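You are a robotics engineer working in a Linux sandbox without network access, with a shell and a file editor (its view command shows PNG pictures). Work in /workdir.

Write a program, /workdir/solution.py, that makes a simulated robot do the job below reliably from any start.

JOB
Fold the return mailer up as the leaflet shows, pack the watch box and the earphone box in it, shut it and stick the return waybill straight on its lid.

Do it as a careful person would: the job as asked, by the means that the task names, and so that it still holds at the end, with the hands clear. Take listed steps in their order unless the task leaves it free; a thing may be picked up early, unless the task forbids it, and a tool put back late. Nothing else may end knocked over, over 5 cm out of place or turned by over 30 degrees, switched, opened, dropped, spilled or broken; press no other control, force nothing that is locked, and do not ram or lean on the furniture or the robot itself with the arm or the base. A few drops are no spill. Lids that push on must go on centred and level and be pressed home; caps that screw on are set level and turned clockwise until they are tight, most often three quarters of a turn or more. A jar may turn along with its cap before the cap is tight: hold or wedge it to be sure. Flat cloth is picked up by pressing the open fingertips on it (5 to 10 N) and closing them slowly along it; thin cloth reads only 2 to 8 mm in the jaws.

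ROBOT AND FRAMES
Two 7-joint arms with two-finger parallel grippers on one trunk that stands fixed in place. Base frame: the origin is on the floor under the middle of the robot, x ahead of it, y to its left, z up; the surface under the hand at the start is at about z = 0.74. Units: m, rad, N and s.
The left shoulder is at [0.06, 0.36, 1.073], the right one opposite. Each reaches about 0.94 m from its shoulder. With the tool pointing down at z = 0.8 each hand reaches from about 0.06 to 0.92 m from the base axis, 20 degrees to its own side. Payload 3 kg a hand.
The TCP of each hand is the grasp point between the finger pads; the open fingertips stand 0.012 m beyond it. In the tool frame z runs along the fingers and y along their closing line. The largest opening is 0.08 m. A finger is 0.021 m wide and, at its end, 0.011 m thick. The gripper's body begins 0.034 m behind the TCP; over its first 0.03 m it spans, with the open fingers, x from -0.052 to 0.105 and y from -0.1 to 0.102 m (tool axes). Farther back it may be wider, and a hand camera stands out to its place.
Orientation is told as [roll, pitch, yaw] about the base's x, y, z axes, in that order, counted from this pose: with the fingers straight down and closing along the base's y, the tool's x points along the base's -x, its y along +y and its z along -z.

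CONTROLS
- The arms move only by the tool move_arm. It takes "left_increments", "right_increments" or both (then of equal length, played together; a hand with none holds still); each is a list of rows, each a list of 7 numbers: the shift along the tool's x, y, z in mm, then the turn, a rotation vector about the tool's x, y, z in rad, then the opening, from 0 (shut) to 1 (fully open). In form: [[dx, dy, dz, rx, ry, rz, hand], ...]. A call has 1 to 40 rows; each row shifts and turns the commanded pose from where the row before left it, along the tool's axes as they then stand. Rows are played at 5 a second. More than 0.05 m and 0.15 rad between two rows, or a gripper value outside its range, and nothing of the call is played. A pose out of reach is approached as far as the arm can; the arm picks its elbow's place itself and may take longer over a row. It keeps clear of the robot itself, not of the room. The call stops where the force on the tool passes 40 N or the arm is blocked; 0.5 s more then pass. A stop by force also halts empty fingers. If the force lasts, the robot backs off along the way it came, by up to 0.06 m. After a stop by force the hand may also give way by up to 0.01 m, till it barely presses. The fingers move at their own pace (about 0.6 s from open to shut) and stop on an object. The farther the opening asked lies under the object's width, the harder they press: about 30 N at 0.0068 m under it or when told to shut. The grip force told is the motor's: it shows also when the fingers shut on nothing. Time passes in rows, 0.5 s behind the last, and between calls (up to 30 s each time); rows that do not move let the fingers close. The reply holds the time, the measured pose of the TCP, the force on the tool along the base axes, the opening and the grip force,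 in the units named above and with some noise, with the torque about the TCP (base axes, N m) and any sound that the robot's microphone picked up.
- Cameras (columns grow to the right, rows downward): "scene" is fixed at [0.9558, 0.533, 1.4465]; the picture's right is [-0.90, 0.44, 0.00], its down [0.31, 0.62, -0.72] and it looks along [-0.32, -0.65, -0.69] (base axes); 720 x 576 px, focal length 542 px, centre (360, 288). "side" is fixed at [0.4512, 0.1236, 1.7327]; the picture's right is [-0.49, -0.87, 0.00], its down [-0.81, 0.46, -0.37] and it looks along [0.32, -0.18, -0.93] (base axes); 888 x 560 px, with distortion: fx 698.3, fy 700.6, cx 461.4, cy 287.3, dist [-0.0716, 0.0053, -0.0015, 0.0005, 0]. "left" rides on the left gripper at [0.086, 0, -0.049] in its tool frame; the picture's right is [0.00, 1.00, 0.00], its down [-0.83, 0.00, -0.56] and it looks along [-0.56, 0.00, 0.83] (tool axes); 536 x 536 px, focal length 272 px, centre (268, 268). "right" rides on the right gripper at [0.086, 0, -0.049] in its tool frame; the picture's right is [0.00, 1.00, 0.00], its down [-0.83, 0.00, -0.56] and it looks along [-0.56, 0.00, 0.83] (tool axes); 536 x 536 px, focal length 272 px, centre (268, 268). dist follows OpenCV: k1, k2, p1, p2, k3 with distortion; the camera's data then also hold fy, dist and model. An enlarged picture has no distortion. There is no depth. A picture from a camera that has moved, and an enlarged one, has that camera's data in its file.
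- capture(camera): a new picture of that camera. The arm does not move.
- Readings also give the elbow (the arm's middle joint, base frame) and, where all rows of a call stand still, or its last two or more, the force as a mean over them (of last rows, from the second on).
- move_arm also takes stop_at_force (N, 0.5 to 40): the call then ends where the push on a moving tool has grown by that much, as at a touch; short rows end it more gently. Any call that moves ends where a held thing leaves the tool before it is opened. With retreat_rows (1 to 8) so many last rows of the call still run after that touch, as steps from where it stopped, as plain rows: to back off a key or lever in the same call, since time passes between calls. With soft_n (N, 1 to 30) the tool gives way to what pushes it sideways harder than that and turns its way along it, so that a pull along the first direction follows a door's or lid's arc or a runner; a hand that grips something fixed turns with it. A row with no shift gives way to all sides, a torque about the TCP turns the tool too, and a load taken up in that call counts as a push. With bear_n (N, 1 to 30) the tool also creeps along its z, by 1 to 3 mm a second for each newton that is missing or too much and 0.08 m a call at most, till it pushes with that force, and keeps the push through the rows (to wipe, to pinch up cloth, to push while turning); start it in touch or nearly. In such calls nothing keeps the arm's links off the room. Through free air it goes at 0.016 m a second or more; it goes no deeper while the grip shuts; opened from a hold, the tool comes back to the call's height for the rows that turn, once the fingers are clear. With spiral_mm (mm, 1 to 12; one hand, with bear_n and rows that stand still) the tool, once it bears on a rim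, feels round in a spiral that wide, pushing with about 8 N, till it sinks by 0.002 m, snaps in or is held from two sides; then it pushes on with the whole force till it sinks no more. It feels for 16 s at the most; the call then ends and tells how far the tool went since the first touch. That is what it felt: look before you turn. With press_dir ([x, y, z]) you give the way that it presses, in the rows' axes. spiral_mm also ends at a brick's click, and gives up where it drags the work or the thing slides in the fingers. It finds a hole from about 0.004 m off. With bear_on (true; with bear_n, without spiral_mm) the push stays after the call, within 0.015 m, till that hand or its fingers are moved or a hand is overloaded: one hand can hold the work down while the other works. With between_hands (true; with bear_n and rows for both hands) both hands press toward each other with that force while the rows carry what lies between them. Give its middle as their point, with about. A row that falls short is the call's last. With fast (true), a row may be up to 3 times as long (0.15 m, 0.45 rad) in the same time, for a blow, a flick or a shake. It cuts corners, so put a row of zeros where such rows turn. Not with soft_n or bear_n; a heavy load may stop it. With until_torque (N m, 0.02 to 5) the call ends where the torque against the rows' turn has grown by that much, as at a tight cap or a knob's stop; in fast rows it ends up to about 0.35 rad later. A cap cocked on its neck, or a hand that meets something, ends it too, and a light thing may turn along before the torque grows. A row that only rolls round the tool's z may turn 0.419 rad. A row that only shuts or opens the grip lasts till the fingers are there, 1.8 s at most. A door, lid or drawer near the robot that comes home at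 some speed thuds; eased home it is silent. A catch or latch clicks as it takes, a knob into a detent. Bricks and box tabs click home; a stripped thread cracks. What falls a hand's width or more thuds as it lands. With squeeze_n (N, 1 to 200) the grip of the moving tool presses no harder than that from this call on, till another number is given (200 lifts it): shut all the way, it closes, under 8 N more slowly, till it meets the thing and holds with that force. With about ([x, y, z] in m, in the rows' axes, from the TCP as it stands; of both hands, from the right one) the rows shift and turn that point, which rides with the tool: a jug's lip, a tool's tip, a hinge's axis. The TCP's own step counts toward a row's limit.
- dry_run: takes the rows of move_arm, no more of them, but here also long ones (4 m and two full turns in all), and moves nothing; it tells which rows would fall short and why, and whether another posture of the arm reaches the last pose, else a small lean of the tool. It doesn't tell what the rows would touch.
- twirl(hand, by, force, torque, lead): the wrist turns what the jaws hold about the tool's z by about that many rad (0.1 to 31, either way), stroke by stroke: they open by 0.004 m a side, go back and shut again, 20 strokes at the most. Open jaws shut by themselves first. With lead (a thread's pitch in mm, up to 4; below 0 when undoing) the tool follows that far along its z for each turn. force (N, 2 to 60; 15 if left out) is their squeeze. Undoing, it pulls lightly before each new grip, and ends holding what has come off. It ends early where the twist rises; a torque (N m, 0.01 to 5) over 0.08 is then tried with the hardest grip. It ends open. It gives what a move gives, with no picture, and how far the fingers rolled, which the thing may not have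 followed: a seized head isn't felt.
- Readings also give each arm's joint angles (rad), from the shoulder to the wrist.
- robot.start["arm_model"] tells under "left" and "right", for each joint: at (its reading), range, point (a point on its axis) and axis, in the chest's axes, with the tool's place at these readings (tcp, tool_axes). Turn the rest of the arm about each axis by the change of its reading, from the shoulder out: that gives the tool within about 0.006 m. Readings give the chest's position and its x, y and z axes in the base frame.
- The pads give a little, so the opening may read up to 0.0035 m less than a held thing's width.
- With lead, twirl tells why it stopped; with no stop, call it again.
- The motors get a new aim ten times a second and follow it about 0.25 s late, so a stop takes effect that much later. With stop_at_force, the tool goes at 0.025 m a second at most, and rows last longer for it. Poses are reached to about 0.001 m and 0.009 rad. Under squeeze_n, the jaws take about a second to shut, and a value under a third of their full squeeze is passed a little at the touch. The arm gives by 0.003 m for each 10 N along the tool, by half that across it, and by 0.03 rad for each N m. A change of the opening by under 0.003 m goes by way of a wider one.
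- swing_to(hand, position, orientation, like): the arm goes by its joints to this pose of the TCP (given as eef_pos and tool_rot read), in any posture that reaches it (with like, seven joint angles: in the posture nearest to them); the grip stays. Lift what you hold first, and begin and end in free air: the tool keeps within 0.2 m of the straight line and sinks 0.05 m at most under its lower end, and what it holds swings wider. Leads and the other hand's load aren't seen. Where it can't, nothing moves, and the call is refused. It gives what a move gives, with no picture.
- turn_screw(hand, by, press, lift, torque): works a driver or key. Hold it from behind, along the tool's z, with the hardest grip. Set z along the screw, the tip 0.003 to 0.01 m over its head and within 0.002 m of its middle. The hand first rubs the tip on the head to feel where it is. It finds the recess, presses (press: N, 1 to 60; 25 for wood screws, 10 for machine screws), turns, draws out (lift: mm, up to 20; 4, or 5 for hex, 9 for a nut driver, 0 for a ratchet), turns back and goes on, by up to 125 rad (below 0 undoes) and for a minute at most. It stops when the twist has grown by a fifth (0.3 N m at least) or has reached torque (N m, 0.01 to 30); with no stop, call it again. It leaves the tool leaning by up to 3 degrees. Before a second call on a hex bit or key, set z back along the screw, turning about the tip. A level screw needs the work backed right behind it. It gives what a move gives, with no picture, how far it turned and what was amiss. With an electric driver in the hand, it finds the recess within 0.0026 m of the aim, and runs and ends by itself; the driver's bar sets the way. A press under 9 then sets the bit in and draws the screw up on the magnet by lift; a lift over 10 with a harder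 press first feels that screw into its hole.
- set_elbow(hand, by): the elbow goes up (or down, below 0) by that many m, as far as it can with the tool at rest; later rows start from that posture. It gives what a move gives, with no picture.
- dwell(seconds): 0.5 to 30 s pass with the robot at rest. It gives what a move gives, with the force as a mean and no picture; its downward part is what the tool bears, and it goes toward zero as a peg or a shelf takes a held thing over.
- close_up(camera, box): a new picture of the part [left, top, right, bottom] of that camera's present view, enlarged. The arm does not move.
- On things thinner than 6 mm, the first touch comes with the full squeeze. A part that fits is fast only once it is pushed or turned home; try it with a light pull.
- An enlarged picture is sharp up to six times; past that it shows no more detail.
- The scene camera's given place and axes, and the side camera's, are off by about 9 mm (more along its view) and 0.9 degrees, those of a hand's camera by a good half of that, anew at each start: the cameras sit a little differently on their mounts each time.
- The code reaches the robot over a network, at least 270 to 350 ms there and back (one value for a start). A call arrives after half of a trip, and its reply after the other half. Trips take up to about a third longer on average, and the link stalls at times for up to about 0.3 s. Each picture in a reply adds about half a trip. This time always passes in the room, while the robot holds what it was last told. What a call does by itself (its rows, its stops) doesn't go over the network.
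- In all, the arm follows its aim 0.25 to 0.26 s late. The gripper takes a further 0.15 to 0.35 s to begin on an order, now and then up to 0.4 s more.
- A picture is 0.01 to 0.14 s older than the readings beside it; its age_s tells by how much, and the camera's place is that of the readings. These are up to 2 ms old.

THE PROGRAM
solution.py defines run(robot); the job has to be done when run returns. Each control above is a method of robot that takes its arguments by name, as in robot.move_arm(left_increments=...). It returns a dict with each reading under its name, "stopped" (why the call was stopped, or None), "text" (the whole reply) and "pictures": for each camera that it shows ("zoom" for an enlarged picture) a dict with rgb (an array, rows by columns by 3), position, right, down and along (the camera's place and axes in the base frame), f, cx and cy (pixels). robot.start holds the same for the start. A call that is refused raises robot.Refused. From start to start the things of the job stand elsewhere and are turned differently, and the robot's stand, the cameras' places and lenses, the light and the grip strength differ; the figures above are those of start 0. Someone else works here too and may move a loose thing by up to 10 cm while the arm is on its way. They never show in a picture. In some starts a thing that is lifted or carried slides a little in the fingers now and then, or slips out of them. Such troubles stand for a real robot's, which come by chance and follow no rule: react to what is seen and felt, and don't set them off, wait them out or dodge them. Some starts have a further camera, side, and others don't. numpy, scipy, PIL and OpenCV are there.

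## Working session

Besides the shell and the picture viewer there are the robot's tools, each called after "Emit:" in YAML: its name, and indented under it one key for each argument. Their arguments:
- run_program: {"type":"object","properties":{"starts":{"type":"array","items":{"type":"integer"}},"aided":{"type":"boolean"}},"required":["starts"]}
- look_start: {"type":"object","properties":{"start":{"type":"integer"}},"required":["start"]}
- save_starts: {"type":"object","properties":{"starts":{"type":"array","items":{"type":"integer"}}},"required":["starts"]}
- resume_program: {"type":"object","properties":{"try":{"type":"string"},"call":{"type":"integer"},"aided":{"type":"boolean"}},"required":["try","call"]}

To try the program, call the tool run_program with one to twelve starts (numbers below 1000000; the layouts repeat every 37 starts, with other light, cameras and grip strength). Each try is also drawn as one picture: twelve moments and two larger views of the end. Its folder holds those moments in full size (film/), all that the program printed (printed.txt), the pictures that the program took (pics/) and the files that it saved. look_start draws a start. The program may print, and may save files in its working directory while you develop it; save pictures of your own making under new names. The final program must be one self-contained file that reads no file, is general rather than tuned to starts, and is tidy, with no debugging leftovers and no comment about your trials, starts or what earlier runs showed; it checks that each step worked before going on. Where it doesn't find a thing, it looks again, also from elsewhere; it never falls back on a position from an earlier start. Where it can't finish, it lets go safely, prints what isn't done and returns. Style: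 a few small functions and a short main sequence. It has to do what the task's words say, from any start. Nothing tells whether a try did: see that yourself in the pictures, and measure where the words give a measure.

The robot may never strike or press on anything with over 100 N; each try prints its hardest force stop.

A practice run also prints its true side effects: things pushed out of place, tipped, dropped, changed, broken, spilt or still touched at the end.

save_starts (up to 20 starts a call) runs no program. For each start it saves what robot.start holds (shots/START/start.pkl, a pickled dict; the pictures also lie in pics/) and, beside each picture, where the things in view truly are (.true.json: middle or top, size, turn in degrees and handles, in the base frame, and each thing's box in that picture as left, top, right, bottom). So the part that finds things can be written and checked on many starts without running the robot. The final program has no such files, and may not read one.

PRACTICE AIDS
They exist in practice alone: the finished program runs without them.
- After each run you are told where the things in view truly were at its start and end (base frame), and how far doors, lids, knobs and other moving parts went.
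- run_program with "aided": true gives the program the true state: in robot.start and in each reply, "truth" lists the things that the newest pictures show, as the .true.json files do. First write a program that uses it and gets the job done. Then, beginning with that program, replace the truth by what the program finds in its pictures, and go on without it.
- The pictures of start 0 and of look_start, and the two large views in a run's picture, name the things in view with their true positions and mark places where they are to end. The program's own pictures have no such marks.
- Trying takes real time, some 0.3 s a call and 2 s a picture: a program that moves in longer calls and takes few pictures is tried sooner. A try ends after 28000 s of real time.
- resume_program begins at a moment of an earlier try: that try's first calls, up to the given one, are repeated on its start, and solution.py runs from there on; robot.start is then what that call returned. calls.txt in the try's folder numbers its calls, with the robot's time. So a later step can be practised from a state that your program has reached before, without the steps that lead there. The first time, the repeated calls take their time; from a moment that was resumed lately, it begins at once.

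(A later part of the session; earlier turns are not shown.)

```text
laying the waybill on the lid: stopped in row 25 (right hand): the force on the tool passed its limit at 45 N (the readings are from after the stop); the commanded pose is now the measured one

start 183: the program ran to its end; ended at 921 s after 285 calls; force stops 3, the hardest at 43 N; side effects: none; picture: runs/080_start183/film.png
truly, at the start (base frame, m): return mailer middle [0.608, -0.071, 0.741], turned -123.0 degrees; watch box middle [0.52, 0.157, 0.749], turned 90.0 degrees; return mailer inside top [0.611, -0.073, 0.743], turned -123.0 degrees; earphone box middle [0.75, 0.181, 0.749], turned 14.0 degrees; return waybill middle [0.726, -0.466, 0.815], turned -113.0 degrees; return mailer right back ear middle [0.616, -0.228, 0.741], turned to 0.0 degrees (shut 90.0, open 0.0); return mailer right wall top middle [0.516, -0.214, 0.741], turned to 0.0 degrees (shut 90.0, open 0.0); return mailer right outer wall middle [0.535, -0.185, 0.741], turned to 0.0 degrees (shut 90.0, open 0.0); return mailer right inner wall middle [0.498, -0.243, 0.741], turned to 0.0 degrees (shut 90.0, open 0.0); return mailer left front ear middle [0.599, 0.086, 0.741], turned to -0.0 degrees (shut 90.0, open 0.0); return mailer right lid wing middle [0.702, -0.268, 0.741], turned to 0.0 degrees (shut 90.0, open 0.0); return mailer right front ear middle [0.462, -0.129, 0.741], turned to -0.0 degrees (shut 90.0, open 0.0); return mailer back wall middle [0.686, -0.121, 0.741], turned to -0.0 degrees (shut 90.0, open 0.0); return mailer left inner wall middle [0.718, 0.101, 0.741], turned to 0.0 degrees (shut 90.0, open 0.0); return mailer left wall top middle [0.699, 0.072, 0.741], turned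 to 0.0 degrees (shut 90.0, open 0.0); return mailer left outer wall middle [0.68, 0.043, 0.741], turned to 0.0 degrees (shut 90.0, open 0.0)
truly, at the end (base frame, m): return mailer middle [0.566, -0.033, 0.741], turned -90.0 degrees; watch box middle [0.451, 0.135, 0.749], turned 72.0 degrees; return mailer inside top [0.57, -0.033, 0.743], turned -90.0 degrees; earphone box middle [0.75, 0.181, 0.749], turned 14.0 degrees; return waybill middle [0.726, -0.466, 0.815], turned -113.0 degrees; return mailer right lid wing middle [0.654, -0.148, 0.862], turned to 0.0 degrees (shut 90.0, open 0.0); return mailer left lid wing middle [0.655, 0.082, 0.862], turned to 0.1 degrees (shut 90.0, open 0.0); return mailer left inner wall middle [0.566, 0.161, 0.772], turned to 0.5 degrees (shut 90.0, open 0.0); return mailer right inner wall middle [0.566, -0.237, 0.742], turned to -0.1 degrees (shut 90.0, open 0.0); return mailer left wall top middle [0.566, 0.136, 0.748], turned to 39.5 degrees (shut 90.0, open 0.0); return mailer right back ear middle [0.637, -0.16, 0.77], turned to -5.7 degrees (shut 90.0, open 0.0); label feeder middle [0.755, -0.479, 0.777], turned -113.0 degrees; return mailer right wall top middle [0.566, -0.203, 0.742], turned to -0.0 degrees (shut 90.0, open 0.0); return mailer left back ear middle [0.609, 0.076, 0.777], turned to 70.7 degrees (shut 90.0, open 0.0); return mailer left front ear middle [0.517, 0.077, 0.779], turned to 69.1 degrees (shut 90.0, open 0.0); return mailer right front ear middle [0.493, -0.16, 0.769], turned to 0.0 degrees (shut 90.0, open 0.0)
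truly, parts that move: return mailer right back ear turns from 90 (shut) to 0 (open) degrees: 0 at the start, -17.6 to 1.7 on the way, -5.7 at the end; return mailer right wall top turns from 90 (shut) to 0 (open) degrees: 0 at the start, 0 to 0.1 on the way, -0 at the end; return mailer right outer wall turns from 90 (shut) to 0 (open) degrees: 0 at the start, 0 to 1.3 on the way, 0.3 at the end; return mailer right inner wall turns from 90 (shut) to 0 (open) degrees: 0 at the start, -0.1 to 0 on the way, -0.1 at the end; return mailer left front ear turns from 90 (shut) to 0 (open) degrees: -0 at the start, -1.1 to 87.8 on the way, 69.1 at the end; return mailer right lid wing turns from 90 (shut) to 0 (open) degrees: 0 at the start, 0 to 1.4 on the way, 0 at the end; return mailer right front ear turns from 90 (shut) to 0 (open) degrees: -0 at the start, -0 to 0.1 on the way, 0 at the end; return mailer back wall turns from 90 (shut) to 0 (open) degrees: -0 at the start, -0 to 143.8 on the way, 77.4 at the end
locking the left wall: it has not worked
locking the left wall: it has not worked
locking the left wall: it has not worked
locking the left wall: it has not worked
Not done: locking the left wall, folding the right ears, raising the right wall, locking the right wall, packing the earphone box, packing the watch box, folding the tuck flap, folding the right wing, folding the left wing, shutting the lid, laying the waybill on the lid, pressing the waybill on
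```

```bash
cd /workdir && cmp solution.py bak/final_080.py && python3 dev/packed.py 080 148 149 150 153 155 157 163 174 175 180 182 183; ls runs/080_start183 runs/080_start183/pics runs/080_start183/film; cat runs/080_start183/printed.txt
```

```text
runs/080_start183:
calls.txt
film
film.png
pics
printed.txt
solution.py

runs/080_start183/film:
00_0s.png
01_47s.png
02_100s.png
03_134s.png
04_193s.png
05_255s.png
06_355s.png
07_463s.png
08_554s.png
09_649s.png
10_794s.png
11_921s.png

runs/080_start183/pics:
000_left.json
000_left.png
000_right.json
000_right.png
000_scene.json
000_scene.png
000_side.json
000_side.png
003_scene.json
003_scene.png
004_right.json
004_right.png
005_left.json
005_left.png
006_side.json
006_side.png
009_scene.json
009_scene.png
010_right.json
010_right.png
011_left.json
011_left.png
012_side.json
012_side.png
018_scene.json
018_scene.png
019_right.json
019_right.png
020_left.json
020_left.png
021_side.json
021_side.png
030_scene.json
030_scene.png
031_right.json
031_right.png
032_left.json
032_left.png
033_side.json
033_side.png
042_scene.json
042_scene.png
043_right.json
043_right.png
044_left.json
044_left.png
045_side.json
045_side.png
058_scene.json
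058_scene.png
059_right.json
059_right.png
060_left.json
060_left.png
061_side.json
061_side.png
064_scene.json
064_scene.png
065_right.json
065_right.png
066_left.json
066_left.png
067_side.json
067_side.png
073_scene.json
073_scene.png
074_right.json
074_right.png
075_left.json
075_left.png
076_side.json
076_side.png
088_scene.json
088_scene.png
089_right.json
089_right.png
090_left.json
090_left.png
091_side.json
091_side.png
096_scene.json
096_scene.png
097_right.json
097_right.png
098_left.json
098_left.png
099_side.json
099_side.png
109_scene.json
109_scene.png
110_right.json
110_right.png
111_left.json
111_left.png
112_side.json
112_side.png
118_scene.json
118_scene.png
119_right.json
119_right.png
120_left.json
120_left.png
121_side.json
121_side.png
123_scene.json
123_scene.png
124_right.json
124_right.png
125_left.json
125_left.png
126_side.json
126_side.png
136_scene.json
136_scene.png
137_right.json
137_right.png
138_left.json
138_left.png
139_side.json
139_side.png
149_scene.json
149_scene.png
150_right.json
150_right.png
151_left.json
151_left.png
152_side.json
152_side.png
155_scene.json
155_scene.png
156_right.json
156_right.png
157_left.json
157_left.png
158_side.json
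158_side.png
179_scene.json
179_scene.png
180_right.json
180_right.png
181_left.json
181_left.png
182_side.json
182_side.png
190_scene.json
190_scene.png
191_right.json
191_right.png
192_left.json
192_left.png
193_side.json
193_side.png
226_scene.json
226_scene.png
227_right.json
227_right.png
228_left.json
228_left.png
229_side.json
229_side.png
262_scene.json
262_scene.png
263_right.json
263_right.png
264_left.json
264_left.png
265_side.json
265_side.png
290_scene.json
290_scene.png
291_right.json
291_right.png
292_left.json
292_left.png
293_side.json
293_side.png
locking the left wall: it has not worked
locking the left wall: it has not worked
locking the left wall: it has not worked
locking the left wall: it has not worked
Not done: locking the left wall, folding the right ears, raising the right wall, locking the right wall, packing the earphone box, packing the watch box, folding the tuck flap, folding the right wing, folding the left wing, shutting the lid, laying the waybill on the lid, pressing the waybill onTraceback (most recent call last):
  File "/workdir/dev/packed.py", line 16, in <module>
    im=cv2.imread(best[1]); ys,xs=np.nonzero(best[2][60:400,150:400]); cy,cx=int(np.median(ys))+60,int(np.median(xs))+150
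                  ~~~~^^^
TypeError: 'NoneType' object is not subscriptable
```

```bash
cd /workdir && cat solution.py | sed -n 1,520p
```

```text
"""Folds the return mailer, packs the two boxes in it, shuts it and sticks the waybill on its lid.

Things are found by fitting their outlines to the colours in the pictures. Moves are planned in the
frame of the thing they work on, and rehearsed on a model of the arms before they are played.
Lengths are in mm and angles in degrees, except for joint angles. In the mailer's own frame x runs
along the front wall and y from the front wall to the lid.
"""
import re
from contextlib import suppress
from functools import partial
from itertools import accumulate, product

import cv2
import numpy as np
from scipy.spatial.distance import cdist
from scipy.spatial.transform import Rotation

LEFT, RIGHT = -1, 1
NAME = {LEFT: 'left', RIGHT: 'right'}
X, Y, Z = np.eye(3)
DOWN = np.diag([-1.0, 1.0, -1.0])  # the tool's axes with the fingers straight down
REST = (0.2, -0.1, -0.1, 2.3, 0.2, 0.9, -1.0)  # a relaxed posture of an arm
POSE = {'x': 10, 'y': 10, 'yaw': 6}  # how far a thing may lie from where it is expected
TABLE = 740.0  # the height of the table top
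DEPTH = 470  # the free depth of the table, from its front edge to the leaflet
FEEDER = 75  # the height of the waybill on its feeder
SLOPE = 55  # the angle at which the waybill is peeled off
# Places to look from: ahead of the mailer, out to the side, height, azimuth and lean.
VANTAGES = ((40, 320, 270, 90, -12), (20, 170, 360, 180, 8), (130, 250, 340, 130, -5))
# The corners of an open hand, in the tool's axes.
HAND_OUTLINE = np.array([*product((-22, 22), (-100, -50, 50, 100), [-34]), *product([105], (-25, 25), [-40]),
                         (0, -50, 12), (0, 50, 12)])
# The room that a hand needs beside the mailer to fold that side, in the mailer's frame.
SIDE_ROOM = np.array([(130, 150), (170, 100), (170, 170), (215, 185), (250, 80), (265, 155), (315, 130),
                      (365, 100), (372, 40), (380, -20), (362, -105), (310, -140), (255, -170), (200, -205)])


class Trouble(Exception):
    """A step did not work out."""


def cos(angle):
    return np.cos(np.radians(angle))


def sin(angle):
    return np.sin(np.radians(angle))


def wrap(angle):
    return (angle + 180) % 360 - 180


def turn(axis, angle):
    return cv2.Rodrigues(np.asarray(axis, float) * np.radians(angle))[0]


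def rotvec(matrix):
    return Rotation.from_matrix(matrix).as_rotvec()


def hand(azimuth, lean=0, tilt=0):
    """Tool axes: camera toward the azimuth, wrist leaning away from it and tilted along the jaws."""
    return turn(Z, azimuth + 180) @ DOWN @ turn(Y, lean) @ turn(X, tilt)


class Frame:
    """A place on the table. With side LEFT, poses written for the right hand come out mirrored."""

    def __init__(self, x, y, yaw, side=RIGHT, z=TABLE, pitch=0):
        self.x, self.y, self.yaw, self.side, self.pitch = x, y, yaw, side, pitch
        self.origin, self.axes = np.array([x, y, z]), turn(Z, yaw) @ turn(X, pitch)

    def on(self, side):
        return self.moved((0, 0, 0), 0, side)

    def moved(self, local, pitch=0, side=None):
        x, y, z = self.point(local)
        return Frame(x, y, self.yaw, side or self.side, z, self.pitch + pitch)

    def point(self, local):
        return self.origin + (np.asarray(local, float) * [self.side, 1, 1]) @ self.axes.T

    def local(self, point):
        return (np.asarray(point, float) - self.origin) @ self.axes * [self.side, 1, 1]

    def pose(self, local, axes, gap=0, spot=(0, 0, 12), rows=None):
        """The waypoint that puts a spot of the tool at a local point, with the jaws a gap apart."""
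        tcp = np.asarray(local, float) - axes @ spot
        axes = np.diag([self.side, 1, 1]) @ axes @ np.diag([1, self.side, 1])
        return self.point(tcp), self.axes @ axes, gap, rows


def shift(first, second):
    """How far apart two places are, counting a degree as 2 mm."""
    return np.hypot(first.x - second.x, first.y - second.y) + 2 * abs(wrap(first.yaw - second.yaw))


def length(vectors):
    return np.linalg.norm(vectors, axis=-1)


def raised(waypoint, by, rows=None):
    return waypoint[0] + by * Z, waypoint[1], waypoint[2], rows


def straight(position, rows=None):
    """A waypoint that keeps the tool's axes and the gap."""
    return position, None, None, rows


def stay(rows, gap=None):
    return None, None, gap, rows


class Arm:
    """Kinematics of one arm, with balls (x, y, z, radius) that cover its links and the room they need."""
    HAND = np.array([(0, y, -55, 22) for y in range(-80, 81, 20)] + [(0, y, -78, 28) for y in range(-75, 76, 25)]
                    + [(0, 0, -125, 47), (0, 0, -160, 50), (0, 0, -200, 56), (0, 0, -245, 58)]
                    + [(0, -62, -125, 42), (0, 62, -125, 42), (-38, 0, -52, 18), (-38, 0, -75, 18)]
                    + [(92, 0, -57, 22), (70, 0, -72, 9), (50, 0, -86, 9)], float)
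    FINGERS = np.array([(0, way * y, z, radius) for way in (-1, 1)
                        for y, z, radius in ((5, 4, 8), (13, -14, 9), (17, -27, 11))], float)
    FOREARM = np.array([(0, -5, 65), (0, 55, 65), (15, 78, 55), (55, 94, 48), (95, 94, 46), (135, 82, 44),
                        (175, 55, 53), (215, 15, 68), (260, 0, 68)])

    def __init__(self, start, side):
        model, chest = start['arm_model'][NAME[side]], np.array(start['chest axes'])
        origin = np.array(start['chest position']) * 1000
        self.side, self.zero, self.limits = side, np.array(model['at']), np.array(model['range'])
        self.points = np.array(model['point']) @ chest * 1000 + origin
        self.axes = np.array(model['axis']) @ chest
        self.axes /= length(self.axes)[:, None]
        self.tcp = np.array(model['tcp']) @ chest * 1000 + origin
        self.tool = Rotation.from_matrix((np.array(model['tool_axes']) @ chest).T).as_matrix()
        self.twists = np.zeros((7, 4, 4))
        self.twists[:, :3, :3] = np.cross(np.eye(3), self.axes[:, None])
        self.twists[:, :3, 3] = np.cross(self.points, self.axes)

    def forward(self, joints):
        """The TCP, the tool's axes, and a point on each joint's axis with that axis."""
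        change = (joints - self.zero)[:, None, None]
        turns = np.eye(4) + np.sin(change) * self.twists + (1 - np.cos(change)) * self.twists @ self.twists
        moves = np.array(list(accumulate(turns, np.matmul)))
        spins, shifts = moves[:, :3, :3], moves[:, :3, 3]
        points, hinges = ((spins @ vectors[..., None])[..., 0] for vectors in (self.points, self.axes))
        return spins[6] @ self.tcp + shifts[6], spins[6] @ self.tool, points + shifts, hinges

    def linearise(self, joints):
        tcp, tool, points, hinges = self.forward(joints)
        (a, b, c), (x, y, z) = hinges.T, (tcp - points).T / 1000
        return tcp, tool, np.array([b * z - c * y, c * x - a * z, a * y - b * x, 0.3 * a, 0.3 * b, 0.3 * c])

    def solve(self, joints, position, axes, rounds=5):
        """The nearest joint angles for a pose, and by how much they miss it."""
        for _ in range(rounds):
            tcp, tool, jacobian = self.linearise(joints)
            error = np.r_[(position - tcp) / 1000, 0.3 * cv2.Rodrigues(axes @ tool.T)[0].ravel()]
            if length(error) < 3e-4:
                break
            change = jacobian.T @ np.linalg.solve(jacobian @ jacobian.T + 1e-4 * np.eye(6), error)
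            joints = np.clip(joints + change * min(1, 0.3 / abs(change).max()), *self.limits.T)
        return joints, 1000 * length(error)

    def outward(self, position):
        """The level vector from the shoulder to a position."""
        return (position - self.points[1]) * (1, 1, 0)

    def room(self, joints):
        """How near the joints are to their limits."""
        return np.minimum(joints - self.limits[:, 0], self.limits[:, 1] - joints).min()

    def follow(self, joints, samples):
        """The largest miss along a path, how easy the path is (1 at best) and the arm's balls at each row."""
        miss, ease, balls = 0, 1, []
        for position, axes, gap in samples:
            before, (joints, error) = joints, self.solve(joints, position, axes)
            balls.append(self.balls(joints, gap))
            elbow, miss = balls[-1][-1], max(miss, error)
            ease = min(ease, self.room(joints) / 0.2, 1.5 - error / 4, (0.75 - abs(joints - before).max()) / 0.4,
                       (joints[5] + 0.05) / 0.35, (2.1 - abs(joints[[0, 2]]).max()) / 0.5,
                       (-self.side * elbow[1] - 130) / 90, (elbow[2] - TABLE - 330) / 100)
        return miss, ease, balls

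    def sound(self, joints):
        """Whether a posture keeps off the joints' limits, with the elbow high and on its own side."""
        _, y, z = self.forward(joints)[2][3]
        return self.room(joints) > 0.05 and abs(joints[0]) < 1.8 and z > TABLE + 330 and y * self.side < -130

    def postures(self, position, axes):
        """Quite different postures that reach the same pose."""
        seeds = product((-1, 0, 1), (-2.2, -1, 1, 2.2), (-2.5, -0.8, 0.9))
        found = [self.solve(np.array([a, -0.2, -a, 2.3, b, 0.9, c]), position, axes, 40) for a, b, c in seeds]
        return [posture for posture, error in found if error < 1 and self.sound(posture)]

    def swivels(self, joints):
        """Chains of postures that swing the elbow while the hand stays where it is."""
        (position, axes, jacobian), chains = self.linearise(joints), []
        for way in np.outer((-1, 1), np.linalg.svd(jacobian)[2][-1]):
            chain = [joints]
            for _ in range(7):
                free = np.linalg.svd(self.linearise(chain[-1])[2])[2][-1]
                way = free * np.sign(free @ way)
                posture, error = self.solve(chain[-1] + 0.5 * way, position, axes, 10)
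                if error > 1 or not self.sound(posture):
                    break
                chain = chain + [posture]
                chains.append(chain)
        return chains

    def balls(self, joints, gap):
        tcp, tool, points, hinges = self.forward(joints)
        local = np.vstack([self.HAND, self.FINGERS + np.sign(self.FINGERS) * (0, gap / 2, 0, 0)])
        wrist, forearm = points[5], hinges[4] * np.sign(hinges[4] @ (points[5] - points[3]))
        centres = np.vstack([tcp + local[:, :3] @ tool.T,
                             wrist + self.FOREARM[:, :2] @ (-forearm, hinges[5] * self.side),
                             (wrist + tcp - 207 * tool[:, 2]) / 2, points[2], points[3]])
        return np.column_stack([centres, np.concatenate([local[:, 3], self.FOREARM[:, 2], (58, 75, 85)])])


def clearance(first, second):
    """The least distance between the arms, given the balls of each at every row."""
    rows = range(max(len(first), len(second)))
    pairs = [(first[min(row, len(first) - 1)], second[min(row, len(second) - 1)]) for row in rows]
    return min((cdist(a[:, :3], b[:, :3]) - a[:, 3:] - b[:, 3]).min() for a, b in pairs)


class Bot:
    """Moves the hands through waypoints (position, axes, gap, rows) given in the base frame."""

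    def __init__(self, robot):
        self.robot, self.last, self.clicks = robot, robot.start, 0
        self.arm = {side: Arm(robot.start, side) for side in NAME}
        self.aim = {side: self.pose(side) for side in NAME}
        self.gap = {side: min(80, self.width(side)) for side in NAME}

    def call(self, control, **arguments):
        """Use one of the robot's controls, and count the clicks that it has heard."""
        try:
            reply = getattr(self.robot, control)(**arguments)
        except self.robot.Refused as refusal:
            raise Trouble(str(refusal)) from refusal
        self.clicks += reply['text'].count('click')
        return reply

    def read(self, side, key):
        return np.array(self.last[f'{NAME[side]}_{key}'])

    def pose(self, side):
        axes = Rotation.from_euler('xyz', self.read(side, 'tool_rot')).as_matrix() @ DOWN
        return self.read(side, 'eef_pos') * 1000, axes

    def width(self, side):
        return float(self.read(side, 'grip_width')) * 1000

    def force(self, side):
        mean = f'{NAME[side]}_mean force' in self.last
        return self.read(side, 'mean force' if mean else 'contact_force')

    def samples(self, side, waypoints, step=45, start=None):
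        """One (position, axes, gap) for each row."""
        (position, axes), gap, out = start or self.aim[side], self.gap[side], []
        for to, to_axes, to_gap, rows in waypoints:
            travel = np.zeros(3) if to is None else to - position
            twist = np.zeros(3) if to_axes is None else rotvec(axes.T @ to_axes)
            widen = 0 if to_gap is None else to_gap - gap
            rows = int(np.ceil(max(rows or 1, length(travel) / (48 if rows else step), length(twist) / 0.14)))
            for part in np.arange(1, rows + 1) / rows:
                opened = widen if to is None else widen * part
                out.append((position + travel * part, axes @ cv2.Rodrigues(twist * part)[0], gap + opened))
            position, axes, gap = out[-1]
        return out

    def follow(self, side, samples, joints=None):
        joints = self.read(side, 'joint angles') if joints is None else joints
        return self.arm[side].follow(joints, samples or [(*self.pose(side), self.gap[side])])

    def rehearse(self, plan):
        """The largest miss, the ease and the least clearance between the arms."""
        misses, eases, balls = zip(*(self.follow(side, plan.get(side)) for side in NAME))
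        return max(misses), min(ease for side, ease in zip(NAME, eases) if side in plan), clearance(*balls)

    def move(self, paths, step=45):
        plan = {side: self.samples(side, path, step) for side, path in paths.items()}
        miss, _, clear = self.rehearse(plan)
        if miss > 8 or clear < -5:
            raise Trouble('the arms cannot make this move')
        self.play(plan)

    def escape(self, side, path):
        """A move out of a tight spot, made even where the arm cannot follow all of it exactly."""
        self.play({side: self.samples(side, path)})

    def play(self, plan):
        """Send the rows. A call that ends because opening jaws have let something go is carried on."""
        total = max(map(len, plan.values()))
        for first in range(0, total, 40):
            rows = {}
            for side, samples in plan.items():
                rows[NAME[side] + '_increments'] = []
                for row in range(first, min(first + 40, total)):
                    (position, axes), (to, to_axes, gap) = self.aim[side], samples[min(row, len(samples) - 1)]
                    change = np.r_[(to - position) @ axes, rotvec(axes.T @ to_axes), np.clip(gap / 80, 0, 1)]
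                    rows[NAME[side] + '_increments'].append(change.round(7).tolist())
                    self.aim[side], self.gap[side] = (to, to_axes), gap
            self.last = self.call('move_arm', **rows)
            if self.last['stopped']:
                self.aim = {side: self.pose(side) for side in NAME}
                lost = re.search(r'row (\d+) \((\w+) hand\): the held thing left', self.last['stopped'])
                if not lost or self.gap[LEFT if lost[2] == NAME[LEFT] else RIGHT] < 5:
                    raise Trouble(self.last['stopped'])
                row = first + int(lost[1]) - 1
                return self.move({side: [(*sample, 1) for sample in samples[min(row, len(samples) - 1):]]
                                  for side, samples in plan.items()})
        for side in plan:
            if length(self.pose(side)[0] - self.aim[side][0]) > 14 + 0.35 * length(self.force(side)):
                self.aim[side] = self.pose(side)
                raise Trouble('an arm fell short')

    def route(self, side, path, height):
        """Waypoints up to a height, across and down to the path's start, turning the way that suits the wrist."""
        (position, axes), (to, to_axes, gap, _) = self.aim[side], path[0]
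        start, end = (np.r_[p[:2], max(p[2], TABLE + height)] for p in (position, to))
        headings = [np.degrees(np.arctan2(m[1, 0] + m[0, 1], m[0, 0] - m[1, 1])) for m in (axes, to_axes)]
        leans = [rotvec(hand(heading).T @ m) for heading, m in zip(headings, (axes, to_axes))]
        shortest, ways = wrap(headings[1] - headings[0]), []
        for by in [shortest] + [shortest - 360 * np.sign(shortest)] * int(abs(shortest) > 20):
            twist = np.hypot(np.radians(by), length(leans[1] - leans[0]))
            rows, way = int(np.ceil(max(length(end - start) / 45, twist / 0.125, 1))), [(start, axes, None, None)]
            for part in np.arange(1, rows + 1) / rows:
                lean = cv2.Rodrigues(leans[0] + (leans[1] - leans[0]) * part)[0]
                way.append((start + (end - start) * part, hand(headings[0] + by * part) @ lean, gap, None))
            way.append(path[0])
            ways.append((self.follow(side, self.samples(side, way + path[1:]))[1], way))
            if ways[-1][0] > 0:
                break
        return max(ways, key=lambda way: way[0])[1]

    def arrange(self, paths, enough=0.9):
        """Swing the elbows, with the hands at rest, into postures that suit the paths; tells how well they do."""
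        plan = {side: self.samples(side, path) for side, path in paths.items()}
        _, ease, clear = self.rehearse(plan)
        if ease > enough and clear > 15 + 35 * enough:
            return enough
        options = []
        for side in NAME:
            joints = self.read(side, 'joint angles')
            chains = [[joints]] + (self.arm[side].swivels(joints) if side in plan else [])
            options.append([(chain, *self.follow(side, plan.get(side), chain[-1])[1:]) for chain in chains])

        def merit(pair):
            chains, eases, balls = zip(*pair)
            worst = min((clearance(*balls) - 15) / 35, *(ease for side, ease in zip(NAME, eases) if side in plan))
            return worst + 0.1 * sum(eases) - 0.02 * sum(map(len, chains))
        for side, (chain, _, _) in zip(NAME, max(product(*options), key=merit)):
            all(self.swing(side, posture) for posture in chain[1:])
        _, ease, clear = self.rehearse(plan)
        return min(ease, (clear - 15) / 35)

    def swing(self, side, posture, pose=None):
        """Change the posture by a joint move; tells whether the arm found a way."""
        position, axes = pose or self.aim[side]
        posture = self.arm[side].solve(np.array(posture, float), position, axes, 30)[0]
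        angles = Rotation.from_matrix(axes @ DOWN).as_euler('xyz')
        try:
            self.last = self.call('swing_to', hand=NAME[side], position=(position / 1000).tolist(),
                                  orientation=angles.tolist(), like=posture.tolist())
        except Trouble:
            return False
        self.aim[side] = self.pose(side) if self.last['stopped'] else (position, axes)
        return not self.last['stopped']

    def best_posture(self, side, path):
        """The merit of the posture from which a path is easiest, and that posture, high over the path's start."""
        over = np.r_[path[0][0][:2], max(path[0][0][2], TABLE + 260)], path[0][1]
        samples, other, options = self.samples(side, path, start=over), self.follow(-side, None)[2], [(-9, REST, over)]
        for posture in self.arm[side].postures(*over):
            _, ease, balls = self.follow(side, samples, posture)
            merit = min(ease, (clearance(balls, other) - 15) / 35) - 0.02 * abs(posture - REST).sum()
            options.append((merit, posture, over))
        return max(options, key=lambda option: option[0])

    def leap(self, side, path):
        """Get to a path's start by a joint move where the wrist cannot turn there in its stride."""
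        position, axes = self.aim[side]
        self.escape(side, [(np.r_[position[:2], max(position[2], TABLE + 260)], axes, path[0][2], None)])
        if not self.swing(side, *self.best_posture(side, path)[1:]):
            raise Trouble('the arm finds no way')
        self.move({side: path[:1]})

    def go(self, paths, height=170):
        """Travel over everything to the starts of the paths; one hand waits for the other where they would meet."""
        routes = {side: self.route(side, path, height) for side, path in paths.items()}
        orders = [routes] + [{**routes, side: [stay(len(self.samples(-side, routes[-side])))] + routes[side]}
                             for side in routes if -side in routes]
        clearances = []
        for order in orders:
            clearances.append(self.rehearse({side: self.samples(side, path) for side, path in order.items()})[2])
            if clearances[-1] > 40:
                break
        order = orders[np.argmax(clearances)]
        if self.arrange(order, 0.4) > -0.3:
            self.move(order)
        else:
            for side, path in paths.items():
                self.leap(side, path)
        if self.arrange(paths) < -0.3 and len(paths) == 1:
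            self.leap(*paths, *paths.values())

    def visit(self, side, path, height=170):
        self.go({side: path}, height)
        self.move({side: path[1:]})

    def wait(self, seconds):
        self.last = self.call('dwell', seconds=seconds)



def slab(outline, low, high):
    """The corners of an outline at two heights."""
    return np.array([(x, y, z) for z in (low, high) for x, y in outline], float)


def oblong(along, across):
    return [(along / 2 * a, across / 2 * b) for a, b in ((-1, -1), (1, -1), (1, 1), (-1, 1))]


def rim(corners):
    """Points along a polygon's sides."""
    corners = np.asarray(corners, float)
    return np.vstack([corners + (np.roll(corners, 1, axis=0) - corners) * part for part in (0, 0.25, 0.5, 0.75)])


def blank():
    """The mailer's panels as name: (parent, a point on the crease, its axis, slab). A side's names carry the side."""
    def whole(half):
        return slab(half + [(-x, y) for x, y in half[::-1]], -1.5, 1.5)
    panels = {'base': (None, 0 * X, X, whole([(103.3, -61.5), (103.3, 61.5)])),
              'front': ('base', -61.5 * Y, -X, whole([(100, -124.4), (100, -61.5)])),
              'back': ('base', 61.5 * Y, X, whole([(100, 61.5), (100, 124.4)])),
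              'lid': ('back', 124.4 * Y, X, whole([(92, 124.4), (92, 244.5)])),
              'tuck': ('lid', 244.5 * Y, X, whole([(87.5, 244.5), (87.5, 280), (81, 295), (66, 302)]))}
    ear = [(100, 64.5), (153, 64.5), (157, 68.5), (157, 106.5), (132, 120), (100, 122.5)]
    for side, (name, parent, outline) in product(NAME, (
            ('back ear', 'back', ear), ('front ear', 'front', [(x, -y) for x, y in ear]),
            ('wing', 'lid', [(92, 127), (110, 133), (128, 151), (146, 177.5), (146, 218.5), (92, 238)]),
            ('outer', 'base', [(103.3, -63.5), (166.3, -63.5), (166.3, 63.5), (103.3, 63.5)]),
            ('top', 'outer', [(166.3, -59.3), (173.1, -59.3), (173.1, 59.3), (166.3, 59.3)]),
            ('inner', 'top', [(173.1, -59.3), (234, -56.3), (234, 56.3), (173.1, 59.3)]))):
        solid = slab([(side * x, y) for x, y in outline], -1.5, 1.5)
        crease = side * outline[0][0] * X
        panels[name, side] = (parent if parent in panels else (parent, side), crease, -side * Y, solid)
    return panels


class Thing:
    """Something to be found in pictures: its colour and those around it, its shape and its state (x, y, yaw, ...)."""
    DOUBT = 0.25  # the share of its outline that must speak against a place before that is given up

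    def __init__(self, name, colour, size=(0, 0, 0), **state):
        self.name, self.colour, self.size, self.state = name, colour, size, state
        self.farthest, self.rigid = None, set()

    @property
    def frame(self):
        return Frame(self.state['x'], self.state['y'], self.state['yaw'])

    def parts(self, state):
        return [slab(oblong(*self.size[:2]), 0, self.size[2]) + state.get('z', 0) * Z]

    def solids(self, state=None):
        state = state or self.state
        frame = Frame(state['x'], state['y'], state['yaw'])
        return [frame.point(part) for part in self.parts(state)]

    def probes(self):
        """Points that should show the thing's colour (weight over 0) and points that should not."""
        top = self.parts(self.state)[0][4:]
        edge = np.vstack([top, (top + np.roll(top, 1, axis=0)) / 2]) - top.mean(0)
        points = np.vstack([edge * 0.4, edge * 0.8, edge + 14 * np.sign(edge.round())]) + top.mean(0)
        return points, np.repeat([0.5, 0.5, -1], 8) / 16

    def distance(self, points):
        """How far the nearest of some points lies outside the thing, as it stands on the table."""
        beyond = abs(self.frame.local(points)) - np.multiply(self.size, (0.5, 0.5, 1))
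        return (length(beyond.clip(0)) + beyond.max(-1).clip(None, 0)).min(-1)

    def put(self, frame):
        self.state.update(x=frame.x, y=frame.y, yaw=frame.yaw)


class Pinched(Thing):
    """A sheet in the jaws. Its state is its place in a frame that lies between the fingers."""

    def __init__(self, sheet, jaws, **state):
        super().__init__(sheet.name, ('shaded white', 'card', 'table'), sheet.size, **state)
        self.jaws = jaws

    def solids(self, state=None):
        return [self.jaws.point(solid - TABLE * Z) for solid in super().solids(state)]


class Mailer(Thing):
    """The card. Its state also holds the angle of each panel that has been folded."""
    PANELS, DOUBT = blank(), 0

    def parts(self, state):
        placed = {None: (np.eye(3), 1.5 * Z)}
        for name, (parent, crease, axis, _) in self.PANELS.items():
            (axes, origin), fold = placed[parent], turn(axis, state.get(name, 0))
            placed[name] = axes @ fold, origin + axes @ (crease - fold @ crease)
        return [placed[name][1] + panel[3] @ placed[name][0].T for name, panel in self.PANELS.items()]

    def probes(self):
        parts = self.parts(self.state)
        inside = np.vstack([(part.mean(0) + part[:len(part) // 2]) / 2 for part in parts])
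        grid = np.array(list(product(range(-270, 271, 30), range(-160, 341, 30), [0])), float)
        hulls = [cv2.convexHull(part[:, :2].astype(np.float32)) for part in parts]
        depths = np.array([max(cv2.pointPolygonTest(hull, point[:2], True) for hull in hulls) for point in grid])
        ring = grid[(-40 < depths) & (depths < -10)]
```

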